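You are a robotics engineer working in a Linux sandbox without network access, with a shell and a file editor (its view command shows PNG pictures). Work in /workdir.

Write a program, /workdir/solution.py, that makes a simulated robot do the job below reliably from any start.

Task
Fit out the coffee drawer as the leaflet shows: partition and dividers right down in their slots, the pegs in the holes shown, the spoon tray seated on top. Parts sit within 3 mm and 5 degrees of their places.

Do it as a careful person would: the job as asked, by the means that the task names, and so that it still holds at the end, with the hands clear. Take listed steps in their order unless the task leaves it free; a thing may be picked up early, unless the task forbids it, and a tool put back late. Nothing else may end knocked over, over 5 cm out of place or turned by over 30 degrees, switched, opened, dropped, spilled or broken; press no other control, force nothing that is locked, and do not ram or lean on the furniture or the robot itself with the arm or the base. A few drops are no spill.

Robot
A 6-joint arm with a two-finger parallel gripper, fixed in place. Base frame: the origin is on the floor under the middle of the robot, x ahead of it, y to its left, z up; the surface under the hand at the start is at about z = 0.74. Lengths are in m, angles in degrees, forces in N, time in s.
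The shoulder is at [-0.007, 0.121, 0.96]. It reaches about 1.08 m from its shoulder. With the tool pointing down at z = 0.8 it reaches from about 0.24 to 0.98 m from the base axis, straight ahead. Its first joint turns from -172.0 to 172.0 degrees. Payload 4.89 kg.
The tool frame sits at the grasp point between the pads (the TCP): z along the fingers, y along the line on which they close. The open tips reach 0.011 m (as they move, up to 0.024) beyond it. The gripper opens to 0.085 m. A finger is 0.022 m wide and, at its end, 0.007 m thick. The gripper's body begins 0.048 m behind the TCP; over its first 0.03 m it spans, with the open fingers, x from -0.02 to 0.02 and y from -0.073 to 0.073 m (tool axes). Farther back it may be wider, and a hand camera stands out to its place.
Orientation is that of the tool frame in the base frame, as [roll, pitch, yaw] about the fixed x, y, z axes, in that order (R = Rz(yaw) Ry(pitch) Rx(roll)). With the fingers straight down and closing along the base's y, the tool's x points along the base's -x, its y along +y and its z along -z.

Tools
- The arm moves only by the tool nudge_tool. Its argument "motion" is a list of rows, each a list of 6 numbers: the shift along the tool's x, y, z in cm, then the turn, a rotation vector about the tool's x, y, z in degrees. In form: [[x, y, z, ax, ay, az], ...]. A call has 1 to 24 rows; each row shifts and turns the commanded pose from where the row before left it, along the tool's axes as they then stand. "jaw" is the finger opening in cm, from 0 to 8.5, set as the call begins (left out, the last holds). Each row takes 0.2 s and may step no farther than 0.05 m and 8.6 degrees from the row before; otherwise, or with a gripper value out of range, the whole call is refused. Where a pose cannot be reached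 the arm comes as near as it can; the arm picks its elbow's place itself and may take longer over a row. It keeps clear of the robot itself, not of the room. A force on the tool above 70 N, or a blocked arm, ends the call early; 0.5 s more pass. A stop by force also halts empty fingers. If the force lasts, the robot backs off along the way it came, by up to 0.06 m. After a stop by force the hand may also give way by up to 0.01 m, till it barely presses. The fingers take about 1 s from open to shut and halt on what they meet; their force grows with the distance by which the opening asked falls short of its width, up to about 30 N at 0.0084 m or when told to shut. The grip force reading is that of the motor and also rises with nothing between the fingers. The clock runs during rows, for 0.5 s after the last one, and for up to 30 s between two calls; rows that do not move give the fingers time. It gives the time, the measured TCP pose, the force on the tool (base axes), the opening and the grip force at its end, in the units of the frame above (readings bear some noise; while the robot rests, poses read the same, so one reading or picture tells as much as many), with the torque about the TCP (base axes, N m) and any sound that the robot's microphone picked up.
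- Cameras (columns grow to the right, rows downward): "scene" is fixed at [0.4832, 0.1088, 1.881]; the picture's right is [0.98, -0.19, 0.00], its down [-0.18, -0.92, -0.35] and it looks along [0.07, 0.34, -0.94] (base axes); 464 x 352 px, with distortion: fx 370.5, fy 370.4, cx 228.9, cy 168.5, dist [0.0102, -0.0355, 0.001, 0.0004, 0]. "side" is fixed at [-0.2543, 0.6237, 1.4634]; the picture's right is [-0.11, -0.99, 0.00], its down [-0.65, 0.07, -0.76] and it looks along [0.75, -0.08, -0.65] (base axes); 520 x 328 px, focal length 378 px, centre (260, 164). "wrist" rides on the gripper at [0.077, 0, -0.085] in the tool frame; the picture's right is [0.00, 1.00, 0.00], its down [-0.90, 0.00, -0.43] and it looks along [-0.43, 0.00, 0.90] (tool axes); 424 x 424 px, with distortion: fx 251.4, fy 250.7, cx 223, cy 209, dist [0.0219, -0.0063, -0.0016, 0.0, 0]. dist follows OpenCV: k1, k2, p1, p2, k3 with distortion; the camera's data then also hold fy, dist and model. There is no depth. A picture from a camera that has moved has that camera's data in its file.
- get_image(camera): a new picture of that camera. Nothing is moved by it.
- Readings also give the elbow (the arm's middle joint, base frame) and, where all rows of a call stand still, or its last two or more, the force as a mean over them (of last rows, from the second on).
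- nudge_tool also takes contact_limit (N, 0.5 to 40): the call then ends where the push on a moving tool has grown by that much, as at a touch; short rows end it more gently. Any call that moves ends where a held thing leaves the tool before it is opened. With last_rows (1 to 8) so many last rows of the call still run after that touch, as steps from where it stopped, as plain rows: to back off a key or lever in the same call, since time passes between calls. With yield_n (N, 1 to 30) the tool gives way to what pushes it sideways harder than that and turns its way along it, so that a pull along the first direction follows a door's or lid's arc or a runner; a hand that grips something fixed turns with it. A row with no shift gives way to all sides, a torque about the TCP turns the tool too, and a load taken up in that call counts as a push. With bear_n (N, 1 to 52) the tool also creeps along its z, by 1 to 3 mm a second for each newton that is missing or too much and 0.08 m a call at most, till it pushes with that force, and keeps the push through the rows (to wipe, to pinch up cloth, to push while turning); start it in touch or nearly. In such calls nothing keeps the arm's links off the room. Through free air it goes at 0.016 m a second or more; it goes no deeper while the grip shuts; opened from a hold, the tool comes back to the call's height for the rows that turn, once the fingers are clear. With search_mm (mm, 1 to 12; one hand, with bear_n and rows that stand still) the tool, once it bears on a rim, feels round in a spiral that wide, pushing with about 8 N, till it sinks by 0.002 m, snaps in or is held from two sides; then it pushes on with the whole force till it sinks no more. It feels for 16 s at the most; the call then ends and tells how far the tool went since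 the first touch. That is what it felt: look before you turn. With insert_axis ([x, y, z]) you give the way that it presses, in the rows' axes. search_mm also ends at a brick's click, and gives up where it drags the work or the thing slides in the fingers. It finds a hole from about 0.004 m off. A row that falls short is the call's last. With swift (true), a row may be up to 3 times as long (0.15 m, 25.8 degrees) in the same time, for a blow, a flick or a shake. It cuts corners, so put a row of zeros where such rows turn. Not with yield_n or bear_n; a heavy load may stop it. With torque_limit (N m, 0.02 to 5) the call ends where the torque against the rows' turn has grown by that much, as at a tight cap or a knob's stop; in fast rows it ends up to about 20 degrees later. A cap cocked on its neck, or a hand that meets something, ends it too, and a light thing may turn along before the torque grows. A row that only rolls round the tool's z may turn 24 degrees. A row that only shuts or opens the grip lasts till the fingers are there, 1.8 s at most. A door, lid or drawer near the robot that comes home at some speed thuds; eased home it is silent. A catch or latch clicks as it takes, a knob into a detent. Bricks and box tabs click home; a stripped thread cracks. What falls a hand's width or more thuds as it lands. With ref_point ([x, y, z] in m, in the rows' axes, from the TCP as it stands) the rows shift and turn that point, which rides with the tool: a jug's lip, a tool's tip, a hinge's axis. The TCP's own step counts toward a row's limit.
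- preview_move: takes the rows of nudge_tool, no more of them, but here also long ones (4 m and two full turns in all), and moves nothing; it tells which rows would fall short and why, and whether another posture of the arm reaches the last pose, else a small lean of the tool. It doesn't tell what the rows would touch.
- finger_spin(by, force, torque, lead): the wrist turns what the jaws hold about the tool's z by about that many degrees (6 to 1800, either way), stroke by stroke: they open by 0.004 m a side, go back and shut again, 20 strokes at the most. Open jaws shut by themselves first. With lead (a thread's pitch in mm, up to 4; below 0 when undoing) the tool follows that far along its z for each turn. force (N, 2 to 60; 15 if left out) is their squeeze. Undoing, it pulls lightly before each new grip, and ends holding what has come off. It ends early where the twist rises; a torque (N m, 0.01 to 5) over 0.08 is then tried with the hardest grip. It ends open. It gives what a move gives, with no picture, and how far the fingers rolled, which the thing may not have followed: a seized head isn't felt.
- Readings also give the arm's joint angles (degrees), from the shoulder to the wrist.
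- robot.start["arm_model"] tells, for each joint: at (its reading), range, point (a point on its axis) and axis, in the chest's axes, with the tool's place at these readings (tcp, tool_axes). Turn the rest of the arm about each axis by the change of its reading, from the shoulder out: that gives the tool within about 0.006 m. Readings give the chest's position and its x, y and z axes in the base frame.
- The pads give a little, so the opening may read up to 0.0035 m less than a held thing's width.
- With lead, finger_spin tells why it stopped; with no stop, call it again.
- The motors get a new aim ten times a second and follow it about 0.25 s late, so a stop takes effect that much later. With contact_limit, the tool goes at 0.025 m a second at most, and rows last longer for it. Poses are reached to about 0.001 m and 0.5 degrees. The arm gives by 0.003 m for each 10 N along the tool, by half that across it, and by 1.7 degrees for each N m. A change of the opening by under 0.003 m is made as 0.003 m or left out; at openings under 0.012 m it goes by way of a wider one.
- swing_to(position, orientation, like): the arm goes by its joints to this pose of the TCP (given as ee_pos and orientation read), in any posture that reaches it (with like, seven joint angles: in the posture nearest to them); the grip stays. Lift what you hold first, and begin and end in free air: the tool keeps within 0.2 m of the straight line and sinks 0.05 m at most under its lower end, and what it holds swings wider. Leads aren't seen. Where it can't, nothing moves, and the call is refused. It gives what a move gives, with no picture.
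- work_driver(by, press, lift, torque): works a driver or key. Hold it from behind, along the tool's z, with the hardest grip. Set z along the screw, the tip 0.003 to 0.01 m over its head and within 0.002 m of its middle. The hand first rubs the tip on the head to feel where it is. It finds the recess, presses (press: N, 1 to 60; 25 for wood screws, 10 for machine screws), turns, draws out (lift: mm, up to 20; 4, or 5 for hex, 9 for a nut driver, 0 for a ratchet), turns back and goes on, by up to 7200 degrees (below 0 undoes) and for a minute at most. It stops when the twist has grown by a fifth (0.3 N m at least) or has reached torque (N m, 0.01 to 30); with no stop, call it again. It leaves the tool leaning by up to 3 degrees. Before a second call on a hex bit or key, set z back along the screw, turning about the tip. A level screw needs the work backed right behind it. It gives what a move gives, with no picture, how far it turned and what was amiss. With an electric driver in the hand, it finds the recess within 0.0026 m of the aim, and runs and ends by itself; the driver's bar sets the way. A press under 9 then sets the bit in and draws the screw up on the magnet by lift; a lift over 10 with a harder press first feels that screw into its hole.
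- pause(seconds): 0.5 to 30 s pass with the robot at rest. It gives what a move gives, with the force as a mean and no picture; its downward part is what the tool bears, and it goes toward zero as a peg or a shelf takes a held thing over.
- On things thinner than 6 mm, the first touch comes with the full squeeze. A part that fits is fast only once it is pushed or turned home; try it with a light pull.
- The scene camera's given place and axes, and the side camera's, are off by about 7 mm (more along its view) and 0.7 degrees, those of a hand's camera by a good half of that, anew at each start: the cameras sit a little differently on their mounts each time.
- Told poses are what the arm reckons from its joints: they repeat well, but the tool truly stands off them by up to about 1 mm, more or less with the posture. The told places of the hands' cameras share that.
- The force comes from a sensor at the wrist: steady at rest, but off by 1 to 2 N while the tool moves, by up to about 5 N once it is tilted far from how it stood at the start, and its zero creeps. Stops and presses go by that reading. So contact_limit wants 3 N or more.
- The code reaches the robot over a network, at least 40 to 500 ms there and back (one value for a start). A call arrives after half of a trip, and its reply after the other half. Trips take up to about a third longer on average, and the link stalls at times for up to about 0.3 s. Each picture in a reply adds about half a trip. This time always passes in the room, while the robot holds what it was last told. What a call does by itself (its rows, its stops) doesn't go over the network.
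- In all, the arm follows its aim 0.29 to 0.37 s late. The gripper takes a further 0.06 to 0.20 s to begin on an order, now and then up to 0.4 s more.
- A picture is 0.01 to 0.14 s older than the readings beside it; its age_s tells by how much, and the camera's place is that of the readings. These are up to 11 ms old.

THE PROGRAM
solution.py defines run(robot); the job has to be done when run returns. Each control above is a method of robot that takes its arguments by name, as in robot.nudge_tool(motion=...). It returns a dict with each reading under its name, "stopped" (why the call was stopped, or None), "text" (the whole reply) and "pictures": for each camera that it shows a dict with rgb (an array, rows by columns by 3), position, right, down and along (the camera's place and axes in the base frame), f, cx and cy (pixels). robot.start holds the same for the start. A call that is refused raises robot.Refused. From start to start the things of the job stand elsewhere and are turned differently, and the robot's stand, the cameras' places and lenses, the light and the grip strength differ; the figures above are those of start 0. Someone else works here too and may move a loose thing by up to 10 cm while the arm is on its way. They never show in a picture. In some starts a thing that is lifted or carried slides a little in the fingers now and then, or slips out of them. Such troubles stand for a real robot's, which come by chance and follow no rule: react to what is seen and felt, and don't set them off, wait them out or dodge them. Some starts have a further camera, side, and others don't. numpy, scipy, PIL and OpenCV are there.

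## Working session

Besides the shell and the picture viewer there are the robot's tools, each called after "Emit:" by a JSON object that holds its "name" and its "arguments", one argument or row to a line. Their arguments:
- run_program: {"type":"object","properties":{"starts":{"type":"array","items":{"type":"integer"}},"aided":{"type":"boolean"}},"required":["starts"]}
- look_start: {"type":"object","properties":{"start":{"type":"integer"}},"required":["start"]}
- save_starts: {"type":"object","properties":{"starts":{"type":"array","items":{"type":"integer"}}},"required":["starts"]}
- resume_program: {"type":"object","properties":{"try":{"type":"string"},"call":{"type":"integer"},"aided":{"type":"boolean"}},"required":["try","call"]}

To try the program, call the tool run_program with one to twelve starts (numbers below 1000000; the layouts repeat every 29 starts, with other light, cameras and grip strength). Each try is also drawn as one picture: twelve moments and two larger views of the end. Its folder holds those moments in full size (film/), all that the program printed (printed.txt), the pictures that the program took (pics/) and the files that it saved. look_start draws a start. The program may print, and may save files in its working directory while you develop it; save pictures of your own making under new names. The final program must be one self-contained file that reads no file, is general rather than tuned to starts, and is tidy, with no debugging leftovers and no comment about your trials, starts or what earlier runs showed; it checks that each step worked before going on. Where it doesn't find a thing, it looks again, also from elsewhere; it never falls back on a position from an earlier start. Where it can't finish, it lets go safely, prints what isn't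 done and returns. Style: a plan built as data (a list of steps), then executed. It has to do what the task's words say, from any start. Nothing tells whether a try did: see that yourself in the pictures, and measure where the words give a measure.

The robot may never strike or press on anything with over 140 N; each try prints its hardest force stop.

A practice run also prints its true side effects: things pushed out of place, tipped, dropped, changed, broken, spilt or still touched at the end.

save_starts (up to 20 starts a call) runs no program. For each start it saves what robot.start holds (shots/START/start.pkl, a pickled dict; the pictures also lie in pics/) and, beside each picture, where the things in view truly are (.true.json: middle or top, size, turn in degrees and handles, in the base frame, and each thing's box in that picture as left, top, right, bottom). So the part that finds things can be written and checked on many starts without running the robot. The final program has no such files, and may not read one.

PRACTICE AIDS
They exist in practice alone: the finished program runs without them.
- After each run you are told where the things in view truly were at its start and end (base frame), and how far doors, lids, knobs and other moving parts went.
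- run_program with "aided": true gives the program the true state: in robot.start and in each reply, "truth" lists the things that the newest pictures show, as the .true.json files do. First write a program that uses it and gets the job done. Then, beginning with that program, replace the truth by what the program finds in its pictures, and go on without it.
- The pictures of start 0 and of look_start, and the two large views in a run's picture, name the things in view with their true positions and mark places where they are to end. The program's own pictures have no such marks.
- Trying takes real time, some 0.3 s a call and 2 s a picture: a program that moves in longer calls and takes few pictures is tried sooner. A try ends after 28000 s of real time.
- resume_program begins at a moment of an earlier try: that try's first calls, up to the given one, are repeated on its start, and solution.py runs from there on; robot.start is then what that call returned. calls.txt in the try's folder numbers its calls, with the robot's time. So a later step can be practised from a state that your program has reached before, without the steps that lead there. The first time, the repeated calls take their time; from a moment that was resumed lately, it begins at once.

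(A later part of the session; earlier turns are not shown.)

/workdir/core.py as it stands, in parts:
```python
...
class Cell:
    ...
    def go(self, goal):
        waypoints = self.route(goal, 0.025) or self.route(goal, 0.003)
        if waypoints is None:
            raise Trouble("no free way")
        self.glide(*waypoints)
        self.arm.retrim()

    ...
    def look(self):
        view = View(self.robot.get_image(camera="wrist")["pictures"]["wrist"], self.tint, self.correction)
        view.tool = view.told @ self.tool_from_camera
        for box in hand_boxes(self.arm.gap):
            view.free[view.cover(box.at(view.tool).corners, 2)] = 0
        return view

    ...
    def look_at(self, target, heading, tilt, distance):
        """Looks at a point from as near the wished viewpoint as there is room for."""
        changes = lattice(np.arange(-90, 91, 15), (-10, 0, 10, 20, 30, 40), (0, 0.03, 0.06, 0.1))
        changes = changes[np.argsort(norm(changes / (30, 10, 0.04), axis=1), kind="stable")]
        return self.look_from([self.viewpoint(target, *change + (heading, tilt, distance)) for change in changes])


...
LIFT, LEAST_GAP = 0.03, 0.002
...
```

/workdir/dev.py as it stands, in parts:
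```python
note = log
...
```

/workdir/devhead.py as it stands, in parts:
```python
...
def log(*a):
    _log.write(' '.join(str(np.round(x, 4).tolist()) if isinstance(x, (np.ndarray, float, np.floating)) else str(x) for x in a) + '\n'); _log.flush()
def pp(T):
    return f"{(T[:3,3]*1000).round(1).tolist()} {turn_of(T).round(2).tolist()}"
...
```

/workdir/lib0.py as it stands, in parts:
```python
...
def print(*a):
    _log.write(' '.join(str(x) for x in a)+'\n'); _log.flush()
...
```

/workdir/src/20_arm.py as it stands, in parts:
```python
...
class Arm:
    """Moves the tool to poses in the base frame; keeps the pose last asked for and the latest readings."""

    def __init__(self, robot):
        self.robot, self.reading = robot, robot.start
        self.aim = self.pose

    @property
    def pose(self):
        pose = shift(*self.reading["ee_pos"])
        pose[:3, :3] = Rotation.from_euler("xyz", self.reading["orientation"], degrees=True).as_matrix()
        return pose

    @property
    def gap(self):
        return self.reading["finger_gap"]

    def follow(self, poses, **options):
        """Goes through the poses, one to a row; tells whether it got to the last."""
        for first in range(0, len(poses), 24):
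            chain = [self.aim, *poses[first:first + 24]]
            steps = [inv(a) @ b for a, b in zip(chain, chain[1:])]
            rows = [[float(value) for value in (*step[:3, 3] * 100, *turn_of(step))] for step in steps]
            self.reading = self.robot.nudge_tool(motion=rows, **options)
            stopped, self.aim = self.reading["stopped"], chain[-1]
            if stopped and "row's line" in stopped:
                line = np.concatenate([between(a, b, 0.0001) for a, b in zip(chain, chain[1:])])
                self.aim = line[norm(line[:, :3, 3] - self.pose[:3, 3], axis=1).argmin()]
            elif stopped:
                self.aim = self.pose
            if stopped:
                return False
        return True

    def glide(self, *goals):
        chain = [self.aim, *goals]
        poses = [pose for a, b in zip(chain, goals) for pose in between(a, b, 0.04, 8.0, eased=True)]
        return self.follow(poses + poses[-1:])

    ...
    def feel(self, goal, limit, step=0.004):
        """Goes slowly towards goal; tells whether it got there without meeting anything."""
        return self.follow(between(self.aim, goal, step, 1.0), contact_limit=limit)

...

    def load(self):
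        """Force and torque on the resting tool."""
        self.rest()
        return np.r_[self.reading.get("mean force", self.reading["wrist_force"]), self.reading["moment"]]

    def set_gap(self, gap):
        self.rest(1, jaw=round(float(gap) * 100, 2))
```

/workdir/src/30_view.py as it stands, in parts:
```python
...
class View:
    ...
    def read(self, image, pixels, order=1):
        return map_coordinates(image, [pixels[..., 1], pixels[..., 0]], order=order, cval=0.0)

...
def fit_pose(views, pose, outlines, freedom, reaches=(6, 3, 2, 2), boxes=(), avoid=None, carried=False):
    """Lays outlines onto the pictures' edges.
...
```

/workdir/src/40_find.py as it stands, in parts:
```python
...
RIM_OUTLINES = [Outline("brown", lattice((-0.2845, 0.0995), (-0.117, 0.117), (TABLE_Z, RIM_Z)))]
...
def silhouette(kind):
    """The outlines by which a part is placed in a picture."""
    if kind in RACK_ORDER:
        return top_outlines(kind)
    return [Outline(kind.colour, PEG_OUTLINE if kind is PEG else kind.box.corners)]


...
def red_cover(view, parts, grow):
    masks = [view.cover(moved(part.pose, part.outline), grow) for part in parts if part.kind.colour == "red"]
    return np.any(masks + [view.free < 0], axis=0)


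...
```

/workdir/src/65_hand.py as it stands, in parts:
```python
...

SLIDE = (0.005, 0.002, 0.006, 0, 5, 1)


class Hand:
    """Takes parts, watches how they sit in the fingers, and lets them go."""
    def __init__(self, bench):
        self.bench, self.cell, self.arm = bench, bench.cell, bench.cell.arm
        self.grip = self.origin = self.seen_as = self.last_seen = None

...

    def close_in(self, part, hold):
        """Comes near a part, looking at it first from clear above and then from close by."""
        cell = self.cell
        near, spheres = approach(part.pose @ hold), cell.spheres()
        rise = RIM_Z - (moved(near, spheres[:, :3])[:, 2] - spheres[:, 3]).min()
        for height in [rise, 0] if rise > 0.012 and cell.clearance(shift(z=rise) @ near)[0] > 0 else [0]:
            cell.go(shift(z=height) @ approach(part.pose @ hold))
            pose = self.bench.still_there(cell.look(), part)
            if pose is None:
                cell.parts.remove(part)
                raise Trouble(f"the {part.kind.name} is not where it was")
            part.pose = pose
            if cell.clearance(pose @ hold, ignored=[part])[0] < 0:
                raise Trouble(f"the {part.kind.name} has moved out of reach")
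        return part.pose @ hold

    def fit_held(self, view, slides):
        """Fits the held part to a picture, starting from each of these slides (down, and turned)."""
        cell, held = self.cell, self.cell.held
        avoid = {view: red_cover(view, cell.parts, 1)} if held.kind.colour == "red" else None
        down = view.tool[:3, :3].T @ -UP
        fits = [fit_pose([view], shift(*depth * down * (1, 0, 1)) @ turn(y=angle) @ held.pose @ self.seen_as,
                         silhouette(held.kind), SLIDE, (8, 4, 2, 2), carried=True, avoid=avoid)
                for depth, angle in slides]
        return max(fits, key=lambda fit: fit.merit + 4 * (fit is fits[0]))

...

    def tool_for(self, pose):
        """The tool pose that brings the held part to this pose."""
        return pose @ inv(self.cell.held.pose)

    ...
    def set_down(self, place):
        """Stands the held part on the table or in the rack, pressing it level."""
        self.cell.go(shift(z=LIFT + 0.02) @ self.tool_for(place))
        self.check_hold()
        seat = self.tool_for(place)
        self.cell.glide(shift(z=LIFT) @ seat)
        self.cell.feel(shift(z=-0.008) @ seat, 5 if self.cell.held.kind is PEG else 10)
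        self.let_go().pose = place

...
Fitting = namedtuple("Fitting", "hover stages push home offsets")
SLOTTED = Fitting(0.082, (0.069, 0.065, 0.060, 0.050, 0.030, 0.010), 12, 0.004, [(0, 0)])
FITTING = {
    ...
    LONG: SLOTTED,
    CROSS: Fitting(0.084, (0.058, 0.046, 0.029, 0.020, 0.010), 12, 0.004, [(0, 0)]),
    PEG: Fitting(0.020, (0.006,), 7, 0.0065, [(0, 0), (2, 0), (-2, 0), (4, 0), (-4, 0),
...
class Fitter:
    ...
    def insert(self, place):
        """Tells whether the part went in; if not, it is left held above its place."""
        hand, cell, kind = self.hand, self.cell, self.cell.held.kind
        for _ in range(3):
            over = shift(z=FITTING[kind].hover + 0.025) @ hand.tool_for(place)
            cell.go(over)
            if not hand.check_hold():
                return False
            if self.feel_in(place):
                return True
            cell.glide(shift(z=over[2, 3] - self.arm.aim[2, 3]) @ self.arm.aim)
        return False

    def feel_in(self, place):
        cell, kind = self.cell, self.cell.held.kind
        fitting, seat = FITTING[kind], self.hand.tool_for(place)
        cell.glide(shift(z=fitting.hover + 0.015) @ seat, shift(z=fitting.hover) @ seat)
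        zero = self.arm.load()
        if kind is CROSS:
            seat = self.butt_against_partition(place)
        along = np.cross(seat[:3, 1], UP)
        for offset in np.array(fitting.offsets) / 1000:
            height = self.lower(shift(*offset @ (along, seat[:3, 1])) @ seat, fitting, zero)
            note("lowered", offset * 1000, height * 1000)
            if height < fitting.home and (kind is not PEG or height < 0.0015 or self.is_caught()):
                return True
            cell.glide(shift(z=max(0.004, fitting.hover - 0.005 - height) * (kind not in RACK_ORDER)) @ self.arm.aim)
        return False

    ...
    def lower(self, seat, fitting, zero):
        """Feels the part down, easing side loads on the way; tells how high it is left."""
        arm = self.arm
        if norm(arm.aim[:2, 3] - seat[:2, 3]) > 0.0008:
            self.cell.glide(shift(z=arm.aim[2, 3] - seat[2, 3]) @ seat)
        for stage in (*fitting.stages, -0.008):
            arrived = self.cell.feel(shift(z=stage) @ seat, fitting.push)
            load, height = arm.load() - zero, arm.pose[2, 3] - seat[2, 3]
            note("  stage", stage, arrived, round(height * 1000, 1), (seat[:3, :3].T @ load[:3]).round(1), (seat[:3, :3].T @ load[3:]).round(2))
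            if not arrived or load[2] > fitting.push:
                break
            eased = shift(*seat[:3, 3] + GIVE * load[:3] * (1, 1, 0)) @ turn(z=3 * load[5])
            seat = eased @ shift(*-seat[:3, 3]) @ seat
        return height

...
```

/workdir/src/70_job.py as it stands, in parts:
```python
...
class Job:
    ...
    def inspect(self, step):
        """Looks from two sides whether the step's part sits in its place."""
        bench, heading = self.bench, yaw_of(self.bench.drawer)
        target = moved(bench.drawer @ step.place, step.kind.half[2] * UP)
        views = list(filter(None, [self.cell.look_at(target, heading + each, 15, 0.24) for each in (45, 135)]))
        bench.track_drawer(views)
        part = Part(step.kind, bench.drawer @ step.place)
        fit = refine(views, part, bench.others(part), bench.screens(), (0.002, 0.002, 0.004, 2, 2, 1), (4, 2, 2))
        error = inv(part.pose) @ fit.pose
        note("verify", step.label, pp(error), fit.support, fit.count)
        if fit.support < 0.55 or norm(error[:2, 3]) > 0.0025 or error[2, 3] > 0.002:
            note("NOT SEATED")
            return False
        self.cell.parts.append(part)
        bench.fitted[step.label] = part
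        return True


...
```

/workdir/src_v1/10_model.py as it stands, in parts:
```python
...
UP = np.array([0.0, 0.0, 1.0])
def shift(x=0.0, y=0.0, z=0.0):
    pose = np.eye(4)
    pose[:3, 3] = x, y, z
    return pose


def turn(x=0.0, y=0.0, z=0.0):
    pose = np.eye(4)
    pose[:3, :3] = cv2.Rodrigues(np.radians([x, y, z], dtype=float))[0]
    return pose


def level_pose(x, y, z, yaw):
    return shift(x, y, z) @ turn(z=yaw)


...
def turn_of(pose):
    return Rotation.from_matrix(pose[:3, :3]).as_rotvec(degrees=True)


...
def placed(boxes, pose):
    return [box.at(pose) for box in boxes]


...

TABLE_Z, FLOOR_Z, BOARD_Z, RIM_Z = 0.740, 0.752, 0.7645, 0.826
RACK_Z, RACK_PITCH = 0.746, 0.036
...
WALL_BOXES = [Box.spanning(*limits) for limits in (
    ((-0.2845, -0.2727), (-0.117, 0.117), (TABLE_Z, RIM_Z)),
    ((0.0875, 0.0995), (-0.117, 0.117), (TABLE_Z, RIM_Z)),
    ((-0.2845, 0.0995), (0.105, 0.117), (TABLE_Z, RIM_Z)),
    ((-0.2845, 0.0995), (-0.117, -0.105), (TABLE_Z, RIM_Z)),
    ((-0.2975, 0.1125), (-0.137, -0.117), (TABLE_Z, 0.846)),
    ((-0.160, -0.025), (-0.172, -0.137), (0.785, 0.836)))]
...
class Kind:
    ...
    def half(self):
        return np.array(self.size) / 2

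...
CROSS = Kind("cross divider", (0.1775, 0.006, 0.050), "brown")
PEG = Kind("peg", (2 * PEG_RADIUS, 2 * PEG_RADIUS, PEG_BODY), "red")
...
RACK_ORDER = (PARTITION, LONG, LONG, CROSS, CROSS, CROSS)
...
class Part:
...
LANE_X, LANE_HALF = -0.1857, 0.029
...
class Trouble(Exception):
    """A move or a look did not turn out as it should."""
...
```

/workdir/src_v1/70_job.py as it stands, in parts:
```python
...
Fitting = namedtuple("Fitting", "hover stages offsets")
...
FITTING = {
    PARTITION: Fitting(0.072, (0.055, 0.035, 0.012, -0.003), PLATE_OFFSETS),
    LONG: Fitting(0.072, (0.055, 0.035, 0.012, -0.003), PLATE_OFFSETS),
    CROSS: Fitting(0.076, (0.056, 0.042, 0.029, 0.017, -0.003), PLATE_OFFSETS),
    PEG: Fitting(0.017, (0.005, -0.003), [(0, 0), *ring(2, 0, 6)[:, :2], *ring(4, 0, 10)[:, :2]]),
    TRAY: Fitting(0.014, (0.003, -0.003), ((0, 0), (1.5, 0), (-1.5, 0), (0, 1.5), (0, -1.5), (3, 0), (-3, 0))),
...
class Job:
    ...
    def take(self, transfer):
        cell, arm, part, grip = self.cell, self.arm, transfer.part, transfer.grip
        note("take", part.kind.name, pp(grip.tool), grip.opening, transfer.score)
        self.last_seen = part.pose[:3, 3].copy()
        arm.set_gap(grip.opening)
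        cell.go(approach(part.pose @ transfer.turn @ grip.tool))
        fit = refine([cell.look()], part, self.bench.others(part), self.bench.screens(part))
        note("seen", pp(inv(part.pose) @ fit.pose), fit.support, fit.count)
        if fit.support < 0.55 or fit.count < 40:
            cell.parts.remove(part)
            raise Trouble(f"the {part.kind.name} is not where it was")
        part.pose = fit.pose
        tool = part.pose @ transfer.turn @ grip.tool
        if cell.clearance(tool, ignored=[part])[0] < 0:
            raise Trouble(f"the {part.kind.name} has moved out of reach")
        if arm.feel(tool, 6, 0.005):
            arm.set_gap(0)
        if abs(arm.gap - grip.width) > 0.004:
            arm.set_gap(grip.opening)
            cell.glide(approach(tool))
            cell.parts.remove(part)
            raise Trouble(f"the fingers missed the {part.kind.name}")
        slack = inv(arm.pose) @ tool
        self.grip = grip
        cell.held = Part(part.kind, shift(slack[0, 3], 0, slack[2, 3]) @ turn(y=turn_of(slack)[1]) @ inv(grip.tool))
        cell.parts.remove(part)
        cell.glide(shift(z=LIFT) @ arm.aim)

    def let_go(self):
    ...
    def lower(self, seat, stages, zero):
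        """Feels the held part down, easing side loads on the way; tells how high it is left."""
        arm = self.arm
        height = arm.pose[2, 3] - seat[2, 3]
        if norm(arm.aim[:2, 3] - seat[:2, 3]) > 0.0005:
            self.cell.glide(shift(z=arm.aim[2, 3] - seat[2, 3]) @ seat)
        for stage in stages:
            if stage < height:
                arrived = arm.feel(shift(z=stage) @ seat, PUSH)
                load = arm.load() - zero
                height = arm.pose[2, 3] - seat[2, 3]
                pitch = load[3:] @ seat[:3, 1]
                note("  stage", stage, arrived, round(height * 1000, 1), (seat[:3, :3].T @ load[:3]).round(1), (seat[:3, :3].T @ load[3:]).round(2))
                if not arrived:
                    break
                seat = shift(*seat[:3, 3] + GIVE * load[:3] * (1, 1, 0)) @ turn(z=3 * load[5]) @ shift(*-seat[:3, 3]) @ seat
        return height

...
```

```bash
cd /workdir
python3 - <<'E'
def sub(f,a,b,c=1):
    s=open(f).read(); assert a in s,(f,a); open(f,'w').write(s.replace(a,b,c))
def between(f,a,b,new):
    s=open(f).read(); i=s.index(a); j=s.index(b,i); open(f,'w').write(s[:i]+new+s[j:])
H='src/65_hand.py'
sub(H,'''SLIDE = (0.005, 0.002, 0.006, 0, 5, 1)


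''','''
''')
sub(H,'self.grip = self.origin = self.seen_as = self.last_seen = None','self.grip = self.origin = self.last_seen = None')
between(H,'        slack = inv(arm.pose) @ tool','    def close_in','''        self.grip, self.origin, cell.held = grip, part.pose @ transfer.turn, Part(part.kind, inv(grip.tool))
        self.slide_to(inv(arm.pose) @ self.origin)
        cell.glide(shift(z=LIFT) @ arm.aim)

''')
between(H,'    def fit_held','    def tool_for','''    def slide_to(self, pose):
        """Takes the held part to sit as near this pose in the tool's frame as the pads allow."""
        held = self.cell.held
        change = pose @ inv(held.pose)
        held.pose = shift(change[0, 3], 0, change[2, 3]) @ turn(y=turn_of(change)[1]) @ held.pose

    def check_hold(self):
        """Looks how the part sits in the fingers.  Of a plate the camera tells only how far along it is held."""
        cell, held, view = self.cell, self.cell.held, self.cell.look()
        avoid = {view: red_cover(view, cell.parts, 1)} if held.kind.colour == "red" else None
        down = view.tool[:3, :3].T @ -UP
        freedom, starts, least = (0.003, 0.002, 0, 0, 0, 1), [held.pose], 0.001
        if held.kind not in RACK_ORDER:
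            freedom, least = (0.005, 0.002, 0.006, 0, 5, 1), 0.003
            starts += [shift(*0.007 * down) @ turn(y=angle) @ held.pose for angle in (-8, 0, 8)]
        fits = [fit_pose([view], start, silhouette(held.kind), freedom, (10, 5, 2, 2), carried=True, avoid=avoid)
                for start in starts]
        fit = max(fits, key=lambda fit: fit.merit + 5 * (fit is fits[0]))
        slide = inv(held.pose) @ fit.pose
        note("inhand", pp(slide), fit.support, fit.count)
        note("rim", *[(pp(inv(self.bench.drawer) @ f.pose), round(f.support, 2), f.count) for f in [fit_pose([view], self.bench.drawer, RIM_OUTLINES, (0.003, 0.003, 0, 0, 0, 1), (3, 2, 2), placed(WALL_BOXES[4:], self.bench.drawer))]])
        if fit.support > 0.6 and (np.hypot(*slide[(0, 2), 3]) > least or abs(turn_of(slide)[1]) > 1000 * least + 1):
            self.slide_to(fit.pose)
            note("SLID")

''')
between(H,'        self.cell.go(shift(z=LIFT + 0.02)','        self.let_go().pose','''        kind = self.cell.held.kind
        self.cell.go(shift(z=LIFT + 0.02) @ self.tool_for(place))
        if kind not in RACK_ORDER:
            self.check_hold()
        self.cell.feel(shift(z=LIFT) @ self.tool_for(place), 10)
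        self.cell.feel(shift(z=-0.008) @ self.tool_for(place), 5 if kind is PEG else 10)
''')
sub(H,'''SLOTTED = Fitting(0.082, (0.069, 0.065, 0.060, 0.050, 0.030, 0.010), 12, 0.004, [(0, 0)])''','''SLOTTED = Fitting(0.082, (0.068, 0.063, 0.052, 0.030), 12, 0.003, [(0, 0)])''')
sub(H,'''(0.058, 0.046, 0.029, 0.020, 0.010), 12, 0.004''','''(0.056, 0.043, 0.028, 0.018), 12, 0.003''')
between(H,'        hand, cell, kind = self.hand','    def feel_in','''        hand, cell, kind = self.hand, self.cell, self.cell.held.kind
        for _ in range(3):
            if kind in RACK_ORDER:
                self.level()
            cell.go(shift(z=FITTING[kind].hover + 0.025) @ hand.tool_for(place))
            hand.check_hold()
            if self.feel_in(place):
                return True
            rise = FITTING[kind].hover + 0.04 + (place - hand.part_pose)[2, 3]
            cell.glide(shift(z=rise) @ self.arm.aim)
        return False

    def level(self):
        """Presses the held plate on a flat top of the drawer, so that it sits square and at a known depth."""
        hand, cell, kind = self.hand, self.cell, self.cell.held.kind
        top = level_pose(LANE_X, -0.127, PANEL_Z, 0) if kind is CROSS else level_pose(-0.2815, 0, RIM_Z, 90)
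        rest = hand.bench.drawer @ top @ shift(z=kind.half[2])
        cell.go(shift(z=0.045) @ hand.tool_for(rest))
        if cell.feel(shift(z=-0.015) @ hand.tool_for(rest), 10):
            raise Trouble(f"the {kind.name} met nothing")
        note("level", pp(inv(rest) @ hand.part_pose), self.arm.reading["wrist_force"])
        hand.slide_to(inv(self.arm.pose) @ rest @ shift(x=(inv(rest) @ hand.part_pose)[0, 3]))
        cell.glide(shift(z=LIFT) @ self.arm.aim)

''')
sub(H,'''            load, height = arm.load() - zero, arm.pose[2, 3] - seat[2, 3]''','''            load, height = arm.load - zero, arm.pose[2, 3] - seat[2, 3]''')
sub(H,'zero = self.arm.load()','self.arm.rest()\n        zero = self.arm.load')
sub(H,'''            if not arrived or load[2] > fitting.push:''','''            if not arrived or load[2] > fitting.push or (kind in RACK_ORDER and pivoting):''')
sub(H,'''            if not arrived or load[2] >''','''            pivoting = abs(load[3:] @ seat[:3, 1]) > 0.22 and load[2] > 2
            if not arrived or load[2] >''')
sub(H,'''        arm = self.arm
        if norm(arm.aim''','''        arm, kind = self.arm, self.cell.held.kind
        if norm(arm.aim''')
A='src/20_arm.py'
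between(A,'    def load(self):','    def set_gap','')
sub(A,'''    def follow(self''','''    @property
    def load(self):
        """Force and torque on the tool."""
        return np.r_[self.reading.get("mean force", self.reading["wrist_force"]), self.reading["moment"]]

    def follow(self''')
sub(A,'''        return self.follow(between(self.aim, goal, step, 1.0), contact_limit=limit)''','''        return self.follow([*between(self.aim, goal, step, 1.0), goal, goal, goal], contact_limit=limit)''')
sub('src/10_model.py','TABLE_Z, FLOOR_Z, BOARD_Z, RIM_Z = 0.740, 0.752, 0.7645, 0.826','TABLE_Z, FLOOR_Z, BOARD_Z, RIM_Z, PANEL_Z = 0.740, 0.752, 0.7645, 0.826, 0.846')
sub('src/10_model.py','(TABLE_Z, 0.846)','(TABLE_Z, PANEL_Z)')
J='src/70_job.py'
sub(J,'[self.cell.look_at(target, heading + each, 15, 0.24) for each in (45, 135)]','[self.cell.look_at(target, heading + each, 22, 0.24) for each in (10, 115)]')
sub(J,'error[2, 3] > 0.002:','error[2, 3] > 0.0025:')
E
python3 build.py devhead.py dev.py; python3 -c "import core"
cat > sm.py <<'E'
import sys,re,glob
# one-screen summary of runs
for run in sys.argv[1:]:
    L=open(run+'/log.txt').read().split('\n'); n=0; out=[]
    for l in L:
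        if l.startswith('#'):
            n=int(l.split()[0][1:])
            if 'STOP' in l and 'as was asked' not in l: out.append(f'#{n} '+l[l.index('STOP'):][:60])
            continue
        s=l.replace(', ',',')
        if l.startswith(('TROUBLE','LOST','SLID','PUT','NOT','Stopped','restage','make','Trace','caught','FOUND','ASTRAY')) or 'Error' in l:
            out.append(f'#{n} '+s[:110]+(' '+prev if l.startswith(('SLID','NOT')) else ''))
        if l.startswith(('inhand','verify')): prev=s
        if l.startswith('take'): kind=l.split('[')[0][5:]
        if l.startswith('lowered') and float(l.split()[-1])>2.5: out.append(f'#{n} {kind}{s[8:-3]}')
        if l.startswith('level'):
            z=float(re.findall(r'-?[\d.]+',l)[2])
            if abs(z)>2: out.append(f'#{n} {kind}level z {z}')
    print('==',run,n,'calls;',open(run+'/printed.txt').read().strip().replace('\n',' | ')[-200:])
    for o in out[:int(__import__('os').environ.get('N',25))]: print('  ',o)
E
```

```text
(no output)
```

Emit:
{"name": "run_program", "arguments": {
  "starts": [0,2,4,5,6,7,8,9,10,11],
  "aided": true
}}

```text
start 0: the program ran to its end; ended at 935 s after 393 calls; force stops 0; side effects: none; picture: runs/019_start0/film.png
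truly, at the start (base frame, m): coffee drawer middle [0.564, 0.464, 0.793], turned -44.0 degrees; drawer partition middle [0.324, 0.658, 0.781], turned 33.0 degrees; long divider middle [0.305, 0.689, 0.771], turned 33.0 degrees; long divider middle [0.285, 0.719, 0.771], turned 33.0 degrees; cross divider middle [0.266, 0.749, 0.771], turned 33.0 degrees; cross divider middle [0.246, 0.779, 0.771], turned 33.0 degrees; cross divider middle [0.226, 0.809, 0.771], turned 33.0 degrees; saucer peg middle [0.691, 0.199, 0.751], turned -46.0 degrees; saucer peg middle [0.824, 0.213, 0.774], turned 97.0 degrees; saucer peg middle [0.814, 0.327, 0.783], turned -46.0 degrees; saucer peg middle [0.938, 0.515, 0.774], turned -103.0 degrees; spoon tray middle [0.959, 0.22, 0.754], turned -158.0 degrees; drilled peg block middle [0.794, 0.308, 0.75], turned -46.0 degrees; leaflet middle [0.752, 0.716, 0.949], turned -37.0 degrees
truly, at the end (base frame, m): coffee drawer middle [0.564, 0.464, 0.793], turned -44.0 degrees; drawer partition middle [0.583, 0.483, 0.787], turned 46.0 degrees; long divider middle [0.537, 0.529, 0.777], turned 46.0 degrees; long divider middle [0.495, 0.57, 0.777], turned 46.0 degrees; cross divider middle [0.516, 0.55, 0.777], turned -44.0 degrees; cross divider middle [0.553, 0.587, 0.777], turned -44.0 degrees; cross divider middle [0.48, 0.512, 0.777], turned -44.0 degrees; saucer peg middle [0.68, 0.389, 0.775], turned -40.0 degrees; saucer peg middle [0.648, 0.487, 0.787], turned 79.0 degrees; saucer peg middle [0.717, 0.42, 0.787], turned -77.0 degrees; saucer peg middle [0.582, 0.418, 0.787], turned 13.0 degrees; spoon tray middle [0.959, 0.22, 0.754], turned -158.0 degrees; slotted divider holder middle [0.276, 0.733, 0.75], turned -56.0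 degrees
Stopped: a peg is not to be found
Not done: front right peg, spoon tray

start 2: the program ran to its end; ended at 614 s after 311 calls; force stops 0; side effects: none; picture: runs/019_start2/film.png
truly, at the start (base frame, m): coffee drawer middle [0.469, 0.401, 0.793], turned -46.0 degrees; drawer partition middle [0.3, 0.592, 0.781], turned 53.0 degrees; long divider middle [0.271, 0.613, 0.771], turned 53.0 degrees; long divider middle [0.243, 0.635, 0.771], turned 53.0 degrees; cross divider middle [0.214, 0.657, 0.771], turned 53.0 degrees; cross divider middle [0.185, 0.679, 0.771], turned 53.0 degrees; cross divider middle [0.157, 0.7, 0.771], turned 53.0 degrees; saucer peg middle [0.562, 0.032, 0.774], turned 169.0 degrees; saucer peg middle [0.696, 0.229, 0.783], turned -51.0 degrees; saucer peg middle [0.764, 0.143, 0.774], turned -77.0 degrees; saucer peg middle [0.826, 0.387, 0.774], turned 99.0 degrees; spoon tray middle [0.879, 0.217, 0.754], turned -40.0 degrees; drilled peg block middle [0.717, 0.246, 0.75], turned -51.0 degrees
truly, at the end (base frame, m): coffee drawer middle [0.469, 0.401, 0.793], turned -46.0 degrees; drawer partition middle [0.488, 0.42, 0.787], turned 44.0 degrees; long divider middle [0.443, 0.467, 0.777], turned 44.0 degrees; long divider middle [0.402, 0.509, 0.777], turned 44.0 degrees; cross divider middle [0.423, 0.487, 0.777], turned -46.0 degrees; cross divider middle [0.46, 0.524, 0.777], turned -46.0 degrees; cross divider middle [0.385, 0.451, 0.777], turned -46.0 degrees; saucer peg middle [0.621, 0.354, 0.787], turned 153.0 degrees; saucer peg middle [0.485, 0.356, 0.787], turned -66.0 degrees; saucer peg middle [0.553, 0.422, 0.787], turned -102.0 degrees; saucer peg middle [0.552,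 0.286, 0.787], turned 99.0 degrees; spoon tray middle [0.423, 0.488, 0.808], turned -46.0 degrees; slotted divider holder middle [0.228, 0.647, 0.75], turned -37.0 degrees; leaflet middle [0.681, 0.645, 0.949], turned -37.0 degrees
The drawer is fitted out.

start 4: the program ran to its end; ended at 684 s after 332 calls; force stops 0; side effects: none; picture: runs/019_start4/film.png
truly, at the start (base frame, m): coffee drawer middle [0.492, 0.4, 0.793], turned -40.0 degrees; drawer partition middle [0.329, 0.65, 0.781], turned 22.0 degrees; long divider middle [0.316, 0.684, 0.771], turned 22.0 degrees; long divider middle [0.302, 0.717, 0.771], turned 22.0 degrees; cross divider middle [0.289, 0.751, 0.771], turned 22.0 degrees; cross divider middle [0.276, 0.784, 0.771], turned 22.0 degrees; cross divider middle [0.263, 0.817, 0.771], turned 22.0 degrees; saucer peg middle [0.618, 0.177, 0.774], turned 146.0 degrees; saucer peg middle [0.834, 0.23, 0.774], turned -180.0 degrees; saucer peg middle [0.745, 0.155, 0.774], turned -78.0 degrees; saucer peg middle [0.843, 0.435, 0.774], turned -96.0 degrees; spoon tray middle [0.876, 0.129, 0.754], turned 110.0 degrees; drilled peg block middle [0.734, 0.259, 0.75], turned -37.0 degrees; leaflet middle [0.681, 0.645, 0.949], turned -37.0 degrees
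truly, at the end (base frame, m): coffee drawer middle [0.492, 0.4, 0.793], turned -40.0 degrees; drawer partition middle [0.511, 0.421, 0.787], turned 50.0 degrees; long divider middle [0.462, 0.463, 0.777], turned 50.0 degrees; long divider middle [0.417, 0.501, 0.777], turned 50.0 degrees; cross divider middle [0.439, 0.482, 0.777], turned -40.0 degrees; cross divider middle [0.473, 0.522, 0.777], turned -40.0 degrees; cross divider middle [0.405, 0.443, 0.777], turned -40.0 degrees; saucer peg middle [0.513, 0.355, 0.787], turned 161.0 degrees; saucer peg middle [0.575, 0.429, 0.787], turned 167.0 degrees; saucer peg middle [0.648, 0.366, 0.787], turned -108.0 degrees; saucer peg middle [0.586, 0.293, 0.787], turned -77.0 degrees; spoon tray middle [0.438, 0.481, 0.808], turned 140.0 degrees; leaflet middle [0.682, 0.647, 0.949], turned -37.0 degrees
The drawer is fitted out.

start 5: the program ran to its end; ended at 494 s after 229 calls; force stops 0; side effects: none; picture: runs/019_start5/film.png
truly, at the start (base frame, m): coffee drawer middle [0.536, 0.449, 0.793], turned -39.0 degrees; drawer partition middle [0.285, 0.571, 0.781], turned 41.0 degrees; long divider middle [0.262, 0.598, 0.771], turned 41.0 degrees; long divider middle [0.238, 0.625, 0.771], turned 41.0 degrees; cross divider middle [0.215, 0.653, 0.771], turned 41.0 degrees; cross divider middle [0.191, 0.68, 0.771], turned 41.0 degrees; cross divider middle [0.168, 0.707, 0.771], turned 41.0 degrees; saucer peg middle [0.588, 0.147, 0.774], turned 3.0 degrees; saucer peg middle [0.694, 0.217, 0.783], turned -47.0 degrees; saucer peg middle [0.734, 0.254, 0.783], turned -47.0 degrees; saucer peg middle [0.86, 0.428, 0.774], turned 10.0 degrees; spoon tray middle [0.888, 0.25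, 0.754], turned -21.0 degrees
truly, at the end (base frame, m): coffee drawer middle [0.536, 0.449, 0.793], turned -39.0 degrees; drawer partition middle [0.554, 0.47, 0.787], turned 51.0 degrees; long divider middle [0.504, 0.512, 0.777], turned 51.0 degrees; long divider middle [0.459, 0.549, 0.777], turned 51.0 degrees; cross divider middle [0.481, 0.53, 0.777], turned -39.0 degrees; cross divider middle [0.514, 0.571, 0.777], turned -39.0 degrees; cross divider middle [0.449, 0.49, 0.777], turned -39.0 degrees; saucer peg middle [0.588, 0.147, 0.774], turned 3.0 degrees; saucer peg middle [0.694, 0.217, 0.783], turned -47.0 degrees; saucer peg middle [0.734, 0.254, 0.783], turned -47.0 degrees; saucer peg middle [0.86, 0.428, 0.774], turned 10.0 degrees; spoon tray middle [0.888, 0.25, 0.754], turned -21.0 degrees; slotted divider holder middle [0.226, 0.639, 0.75], turned -49.0 degrees; drilled peg block middle [0.714, 0.235, 0.75], turned -47.0 degrees
Stopped: a cross divider is not to be found
Not done: front cross divider, back left peg, back right peg, front left peg, front right peg, spoon tray

start 6: the program ran to its end; ended at 899 s after 438 calls; force stops 0; side effects: none; picture: runs/019_start6/film.png
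truly, at the start (base frame, m): coffee drawer middle [0.661, -0.064, 0.793], turned -82.0 degrees; drawer partition middle [0.612, 0.202, 0.781], turned -13.0 degrees; long divider middle [0.62, 0.238, 0.771], turned -13.0 degrees; long divider middle [0.628, 0.273, 0.771], turned -13.0 degrees; cross divider middle [0.636, 0.308, 0.771], turned -13.0 degrees; cross divider middle [0.644, 0.343, 0.771], turned -13.0 degrees; cross divider middle [0.652, 0.378, 0.771], turned -13.0 degrees; saucer peg middle [0.622, -0.347, 0.783], turned -82.0 degrees; saucer peg middle [0.643, -0.404, 0.774], turned -146.0 degrees; saucer peg middle [0.91, -0.278, 0.774], turned -70.0 degrees; saucer peg middle [0.864, -0.288, 0.774], turned 35.0 degrees; spoon tray middle [0.816, -0.511, 0.754], turned 168.0 degrees; leaflet middle [0.938, -0.025, 0.949], turned -82.0 degrees; drilled peg block middle [0.702, -0.336, 0.75], turned -82.0 degrees; slotted divider holder middle [0.632, 0.29, 0.75], turned -103.0 degrees
truly, at the end (base frame, m): coffee drawer middle [0.661, -0.064, 0.793], turned -82.0 degrees; drawer partition middle [0.689, -0.06, 0.787], turned 8.0 degrees; long divider middle [0.679, 0.004, 0.777], turned 8.0 degrees; long divider middle [0.671, 0.062, 0.777], turned 8.0 degrees; cross divider middle [0.675, 0.033, 0.777], turned -82.0 degrees; cross divider middle [0.727, 0.04, 0.777], turned -82.0 degrees; cross divider middle [0.624, 0.026, 0.777], turned -82.0 degrees; saucer peg middle [0.756, -0.192, 0.787], turned -97.0 degrees; saucer peg middle [0.743, -0.097, 0.787], turned -145.0 degrees; saucer peg middle [0.661, -0.205, 0.787], turned 159.0 degrees; saucer peg middle [0.647, -0.11, 0.787], turned -54.0 degrees; spoon tray middle [0.676, 0.033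, 0.808], turned -82.0 degrees; slotted divider holder middle [0.632, 0.29, 0.75], turned -103.0 degrees; leaflet middle [0.945, -0.024, 0.949], turned -80.0 degrees
The drawer is fitted out.

start 7: the program ran to its end; ended at 872 s after 375 calls; force stops 0; side effects: none; picture: runs/019_start7/film.png
truly, at the start (base frame, m): coffee drawer middle [0.509, 0.432, 0.793], turned -46.0 degrees; drawer partition middle [0.317, 0.618, 0.781], turned 36.0 degrees; long divider middle [0.296, 0.647, 0.771], turned 36.0 degrees; long divider middle [0.274, 0.676, 0.771], turned 36.0 degrees; cross divider middle [0.253, 0.705, 0.771], turned 36.0 degrees; cross divider middle [0.232, 0.734, 0.771], turned 36.0 degrees; cross divider middle [0.21, 0.763, 0.771], turned 36.0 degrees; saucer peg middle [0.743, 0.331, 0.774], turned 50.0 degrees; saucer peg middle [0.725, 0.188, 0.783], turned -50.0 degrees; saucer peg middle [0.713, 0.27, 0.774], turned -145.0 degrees; saucer peg middle [0.871, 0.317, 0.774], turned 25.0 degrees; spoon tray middle [0.858, 0.094, 0.754], turned -41.0 degrees; slotted divider holder middle [0.264, 0.691, 0.75], turned -54.0 degrees; leaflet middle [0.681, 0.645, 0.949], turned -37.0 degrees
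truly, at the end (base frame, m): coffee drawer middle [0.509, 0.432, 0.793], turned -46.0 degrees; drawer partition middle [0.529, 0.452, 0.787], turned 44.0 degrees; long divider middle [0.443, 0.539, 0.777], turned 44.0 degrees; long divider middle [0.483, 0.497, 0.777], turned 44.0 degrees; cross divider middle [0.463, 0.518, 0.777], turned -46.0 degrees; cross divider middle [0.5, 0.555, 0.777], turned -46.0 degrees; cross divider middle [0.426, 0.482, 0.777], turned -46.0 degrees; saucer peg middle [0.592, 0.317, 0.787], turned 63.0 degrees; saucer peg middle [0.593, 0.453, 0.787], turned -74.0 degrees; saucer peg middle [0.661, 0.385, 0.787], turned 171.0 degrees; saucer peg middle [0.525, 0.386, 0.787], turned 11.0 degrees; spoon tray middle [0.463, 0.517, 0.808], turned -46.0 degrees; leaflet middle [0.681, 0.645, 0.949], turned -37.0 degrees; slotted divider holder middle [0.264, 0.69, 0.75], turned -54.0 degrees
The drawer is fitted out.

start 8: the program ran to its end; ended at 624 s after 325 calls; force stops 0; side effects: none; picture: runs/019_start8/film.png
truly, at the start (base frame, m): coffee drawer middle [0.516, 0.427, 0.793], turned -41.0 degrees; drawer partition middle [0.329, 0.618, 0.781], turned 26.0 degrees; long divider middle [0.313, 0.65, 0.771], turned 26.0 degrees; long divider middle [0.297, 0.683, 0.771], turned 26.0 degrees; cross divider middle [0.281, 0.715, 0.771], turned 26.0 degrees; cross divider middle [0.265, 0.747, 0.771], turned 26.0 degrees; cross divider middle [0.249, 0.78, 0.771], turned 26.0 degrees; saucer peg middle [0.702, 0.172, 0.774], turned -113.0 degrees; saucer peg middle [0.765, 0.29, 0.783], turned -43.0 degrees; saucer peg middle [0.845, 0.228, 0.774], turned 57.0 degrees; saucer peg middle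 [0.893, 0.403, 0.774], turned 69.0 degrees; spoon tray middle [0.81, 0.06, 0.754], turned 180.0 degrees; slotted divider holder middle [0.289, 0.699, 0.75], turned -64.0 degrees
truly, at the end (base frame, m): coffee drawer middle [0.514, 0.426, 0.793], turned -40.0 degrees; drawer partition middle [0.532, 0.448, 0.787], turned 50.0 degrees; long divider middle [0.482, 0.489, 0.777], turned 50.0 degrees; long divider middle [0.437, 0.527, 0.777], turned 50.0 degrees; cross divider middle [0.46, 0.508, 0.777], turned -39.0 degrees; cross divider middle [0.493, 0.548, 0.777], turned -39.0 degrees; cross divider middle [0.426, 0.468, 0.777], turned -39.0 degrees; saucer peg middle [0.534, 0.382, 0.787], turned -128.0 degrees; saucer peg middle [0.67, 0.394, 0.787], turned -72.0 degrees; saucer peg middle [0.596, 0.455, 0.787], turned 44.0 degrees; saucer peg middle [0.608, 0.32, 0.787], turned 6.0 degrees; spoon tray middle [0.459, 0.509, 0.808], turned 140.0 degrees; leaflet middle [0.681, 0.645, 0.949], turned -37.0 degrees; slotted divider holder middle [0.29, 0.698, 0.75], turned -63.0 degrees
The drawer is fitted out.

start 9: the program ran to its end; ended at 621 s after 312 calls; force stops 0; side effects: none; picture: runs/019_start9/film.png
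truly, at the start (base frame, m): coffee drawer middle [0.683, -0.215, 0.793], turned -85.0 degrees; drawer partition middle [0.737, 0.065, 0.781], turned 20.0 degrees; long divider middle [0.725, 0.099, 0.771], turned 20.0 degrees; long divider middle [0.713, 0.133, 0.771], turned 20.0 degrees; cross divider middle [0.701, 0.167, 0.771], turned 20.0 degrees; cross divider middle [0.689, 0.201, 0.771], turned 20.0 degrees; cross divider middle [0.676, 0.235, 0.771], turned 20.0 degrees; saucer peg middle [0.721, -0.584, 0.774], turned -163.0 degrees; saucer peg middle [0.7, -0.488, 0.783], turned -85.0 degrees; saucer peg middle [0.754, -0.483, 0.783], turned -85.0 degrees; saucer peg middle [0.762, -0.515, 0.751], turned 98.0 degrees; spoon tray middle [0.895, -0.621, 0.754], turned 51.0 degrees; slotted divider holder middle [0.707, 0.15, 0.75], turned -70.0 degrees
truly, at the end (base frame, m): coffee drawer middle [0.683, -0.215, 0.793], turned -85.0 degrees; drawer partition middle [0.711, -0.213, 0.787], turned 5.0 degrees; long divider middle [0.704, -0.149, 0.777], turned 5.0 degrees; long divider middle [0.7, -0.09, 0.777], turned 5.0 degrees; cross divider middle [0.703, -0.12, 0.777], turned -86.0 degrees; cross divider middle [0.754, -0.116, 0.777], turned -86.0 degrees; cross divider middle [0.651, -0.124, 0.777], turned -86.0 degrees; saucer peg middle [0.762, -0.254, 0.787], turned -163.0 degrees; saucer peg middle [0.769, -0.349, 0.787], turned -100.0 degrees; saucer peg middle [0.666, -0.261, 0.787], turned -85.0 degrees; saucer peg middle [0.673, -0.356, 0.787], turned -106.0 degrees; spoon tray middle [0.701, -0.12, 0.808], turned 95.0 degrees; slotted divider holder middle [0.707, 0.15, 0.75], turned -70.0 degrees
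The drawer is fitted out.

start 10: the program ran to its end; ended at 30 s after 17 calls; force stops 0; side effects: none; picture: runs/019_start10/film.png
truly, at the start (base frame, m): coffee drawer middle [0.584, 0.493, 0.793], turned -37.0 degrees; drawer partition middle [0.318, 0.602, 0.781], turned 57.0 degrees; long divider middle [0.287, 0.621, 0.771], turned 57.0 degrees; long divider middle [0.257, 0.641, 0.771], turned 57.0 degrees; cross divider middle [0.227, 0.661, 0.771], turned 57.0 degrees; cross divider middle [0.197, 0.68, 0.771], turned 57.0 degrees; cross divider middle [0.167, 0.7, 0.771], turned 57.0 degrees; saucer peg middle [0.658, 0.133, 0.774], turned -23.0 degrees; saucer peg middle [0.8, 0.311, 0.783], turned -35.0 degrees; saucer peg middle [0.831, 0.355, 0.783], turned -35.0 degrees; saucer peg middle [0.918, 0.445, 0.774], turned 22.0 degrees; spoon tray middle [0.836, 0.124, 0.754], turned -124.0 degrees
truly, at the end (base frame, m): coffee drawer middle [0.584, 0.493, 0.793], turned -37.0 degrees; drawer partition middle [0.318, 0.602, 0.781], turned 57.0 degrees; long divider middle [0.287, 0.621, 0.771], turned 57.0 degrees; long divider middle [0.257, 0.641, 0.771], turned 57.0 degrees; cross divider middle [0.227, 0.661, 0.771], turned 57.0 degrees; cross divider middle [0.197, 0.68, 0.771], turned 57.0 degrees; cross divider middle [0.167, 0.7, 0.771], turned 57.0 degrees; saucer peg middle [0.658, 0.133, 0.774], turned -23.0 degrees; saucer peg middle [0.8, 0.311, 0.783], turned -35.0 degrees; saucer peg middle [0.831, 0.355, 0.783], turned -35.0 degrees; saucer peg middle [0.918, 0.445, 0.774], turned 22.0 degrees; spoon tray middle [0.836, 0.124, 0.754], turned -124.0 degrees; slotted divider holder middle [0.242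, 0.651, 0.75], turned -33.0 degrees
Stopped: the drawer is not to be seen
Not done: partition, right long divider, left long divider, middle cross divider, back cross divider, front cross divider, back left peg, back right peg, front left peg, front right peg, spoon tray

start 11: the program ran to its end; ended at 731 s after 305 calls; force stops 0; side effects: none; picture: runs/019_start11/film.png
truly, at the start (base frame, m): coffee drawer middle [0.584, 0.493, 0.793], turned -37.0 degrees; drawer partition middle [0.348, 0.649, 0.781], turned 61.0 degrees; long divider middle [0.316, 0.667, 0.771], turned 61.0 degrees; long divider middle [0.285, 0.684, 0.771], turned 61.0 degrees; cross divider middle [0.253, 0.701, 0.771], turned 61.0 degrees; cross divider middle [0.222, 0.719, 0.771], turned 61.0 degrees; cross divider middle [0.19, 0.736, 0.771], turned 61.0 degrees; saucer peg middle [0.7, 0.21, 0.774], turned 139.0 degrees; saucer peg middle [0.811, 0.314, 0.783], turned -48.0 degrees; saucer peg middle [0.851, 0.35, 0.783], turned -48.0 degrees; saucer peg middle [0.916, 0.493, 0.774], turned -41.0 degrees; spoon tray middle [0.988, 0.282, 0.754], turned -82.0 degrees; drilled peg block middle [0.831, 0.332, 0.75], turned -48.0 degrees
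truly, at the end (base frame, m): coffee drawer middle [0.584, 0.493, 0.793], turned -37.0 degrees; drawer partition middle [0.6, 0.515, 0.787], turned 53.0 degrees; long divider middle [0.549, 0.555, 0.777], turned 53.0 degrees; long divider middle [0.502, 0.59, 0.777], turned 53.0 degrees; cross divider middle [0.526, 0.572, 0.777], turned -37.0 degrees; cross divider middle [0.557, 0.613, 0.777], turned -37.0 degrees; cross divider middle [0.494, 0.531, 0.777], turned -37.0 degrees; saucer peg middle [0.606, 0.451, 0.787], turned 124.0 degrees; saucer peg middle [0.664, 0.527, 0.787], turned -64.0 degrees; saucer peg middle [0.741, 0.47, 0.787], turned -81.0 degrees; saucer peg middle [0.683, 0.393, 0.787], turned -177.0 degrees; spoon tray middle [0.525, 0.571, 0.808], turned -37.0 degrees; slotted divider holder middle [0.269, 0.693, 0.75], turned -29.0 degrees
The drawer is fitted out.
```

```bash
cd /workdir; N=14 python3 sm.py runs/019*
```

```text
== runs/019_start0 393 calls; Stopped: a peg is not to be found | Not done: front right peg, spoon tray
   #98 long divider [0.0,0.0] 3.2
   #102 long divider level z 5.2
   #174 NOT SEATED verify back cross divider [-2.5,2.0,-1.0] [-0.81,0.0,0.12] 0.9656 449
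   #186 cross divider level z 4.5
   #189 SLID inhand [-1.4,0.2,0.0] [-0.0,-0.0,0.43] 0.84 147
   #217 peg [0.0,0.0] 10.3
   #220 peg [2.0,0.0] 10.2
   #224 peg [-2.0,0.0] 7.6
   #228 peg [4.0,0.0] 10.2
   #232 peg [-4.0,0.0] 10.2
   #236 peg [0.0,1.8] 10.2
   #240 peg [0.0,-1.8] 8.4
   #244 peg [2.0,1.8] 10.3
   #248 peg [2.0,-1.8] 10.2
== runs/019_start10 17 calls;  | Not done: partition, right long divider, left long divider, middle cross divider, back cross divider, front cross divider, back left peg, back right peg, front left peg, front right peg, spoon tray
   #16 Stopped: the drawer is not to be seen
== runs/019_start11 305 calls; The drawer is fitted out.
   #42 partition level z 3.2
   #69 SLID inhand [1.1,0.1,0.0] [0.0,-0.0,-0.32] 0.8906 228
   #99 long divider [0.0,0.0] 48.4
   #106 SLID inhand [1.5,0.1,-0.0] [-0.0,-0.0,-0.34] 0.8855 232
   #183 cross divider level z 3.1
   #236 caught True
   #294 spoon tray [0.0,0.0] 4.1
== runs/019_start2 311 calls; The drawer is fitted out.
   #75 long divider [0.0,0.0] 49.9
   #182 STOP stopped in row 5: the held thing left the tool; the com
   #182 TROUBLE front cross divider stopped in row 5: the held thing left the tool; the commanded pose is now the meas
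   #183 LOST cross divider [-517.6,-47.1,881.2] [-0.17,0.15,98.46]
== runs/019_start4 332 calls; The drawer is fitted out.
   #127 cross divider [0.0,0.0] 23.3
   #218 peg [0.0,0.0] 8.
   #221 peg [2.0,0.0] 10.
   #273 TROUBLE front right peg the fingers missed the peg
   #293 peg [0.0,0.0] 
   #296 peg [2.0,0.0] 1
   #321 spoon tray [0.0,0.0] 4.
== runs/019_start5 229 calls; Stopped: a cross divider is not to be found | Not done: front cross divider, back left peg, back right peg, front left peg, front right peg, spoon tray
   #72 long divider [0.0,0.0] 5
   #83 long divider [0.0,0.0] 6
   #211 NOT SEATED verify front cross divider [-2.2,1.5,-1.0] [0.05,0.28,-0.17] 0.9688 466
   #215 NOT SEATED verify front cross divider [-2.8,1.4,-0.8] [-0.16,0.19,-0.19] 0.9729 467
   #228 Stopped: a cross divider is not to be found
== runs/019_start6 438 calls; The drawer is fitted out.
   #249 TROUBLE front right peg the fingers missed the peg
   #276 TROUBLE front right peg the fingers missed the peg
   #303 TROUBLE front right peg the fingers missed the peg
   #330 TROUBLE front right peg the fingers missed the peg
   #357 TROUBLE front right peg the fingers missed the peg
   #390 peg [0.0,0.0] 10.3
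   #393 peg [2.0,0.0] 10.2
   #396 peg [-2.0,0.0] 10.1
   #399 peg [4.0,0.0] 9.9
   #402 peg [-4.0,0.0] 9.7
   #405 peg [0.0,1.8] 10.0
== runs/019_start7 375 calls; The drawer is fitted out.
   #62 STOP stopped in row 3: the held thing left the tool; the com
   #62 TROUBLE right long divider stopped in row 3: the held thing left the tool; the commanded pose is now the measu
   #63 LOST long divider [-395.2,-30.7,800.8] [-0.08,-0.07,82.39]
   #80 SLID inhand [-1.2,-0.9,0.0] [-0.0,-0.0,-0.12] 0.943 281
   #84 long divider [0.0,0.0] 64.3
   #95 long divider [0.0,0.0] 64.7
   #106 long divider [0.0,0.0] 65.0
   #108 PUT BACK
   #148 SLID inhand [1.3,-0.9,0.0] [0.0,0.0,-0.11] 0.9286 273
   #169 cross divider level z 2.4
   #197 cross divider level z 3.7
   #225 cross divider level z 2.1
   #239 cross divider [0.0,0.0] 
   #243 cross divider level z 5.2
== runs/019_start8 325 calls; The drawer is fitted out.
   #49 partition [0.0,0.0] 4
   #128 SLID inhand [-1.4,0.5,0.0] [-0.0,-0.0,-0.04] 0.848 145
   #156 SLID inhand [-1.4,0.5,-0.0] [-0.0,-0.0,0.01] 0.8402 142
   #184 SLID inhand [-2.7,0.4,-0.0] [0.0,0.0,-0.1] 0.8333 140
   #248 peg [0.0,0.0] 10.2
   #290 spoon tray [0.0,0.0] 16.7
   #293 spoon tray [2.0,0.0] 16.6
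   #296 spoon tray [-2.0,0.0] 16.8
   #299 spoon tray [0.0,1.5] 16.9
   #302 spoon tray [0.0,-1.5] 16.1
   #306 spoon tray [4.0,0.0] 4.7
   #310 spoon tray [-4.0,0.0] 4.7
== runs/019_start9 312 calls; The drawer is fitted out.
   #143 SLID inhand [-1.1,0.2,0.0] [0.0,0.0,0.4] 0.8306 152
   #242 restage
   #284 TROUBLE spoon tray the spoon tray is not where it was
```

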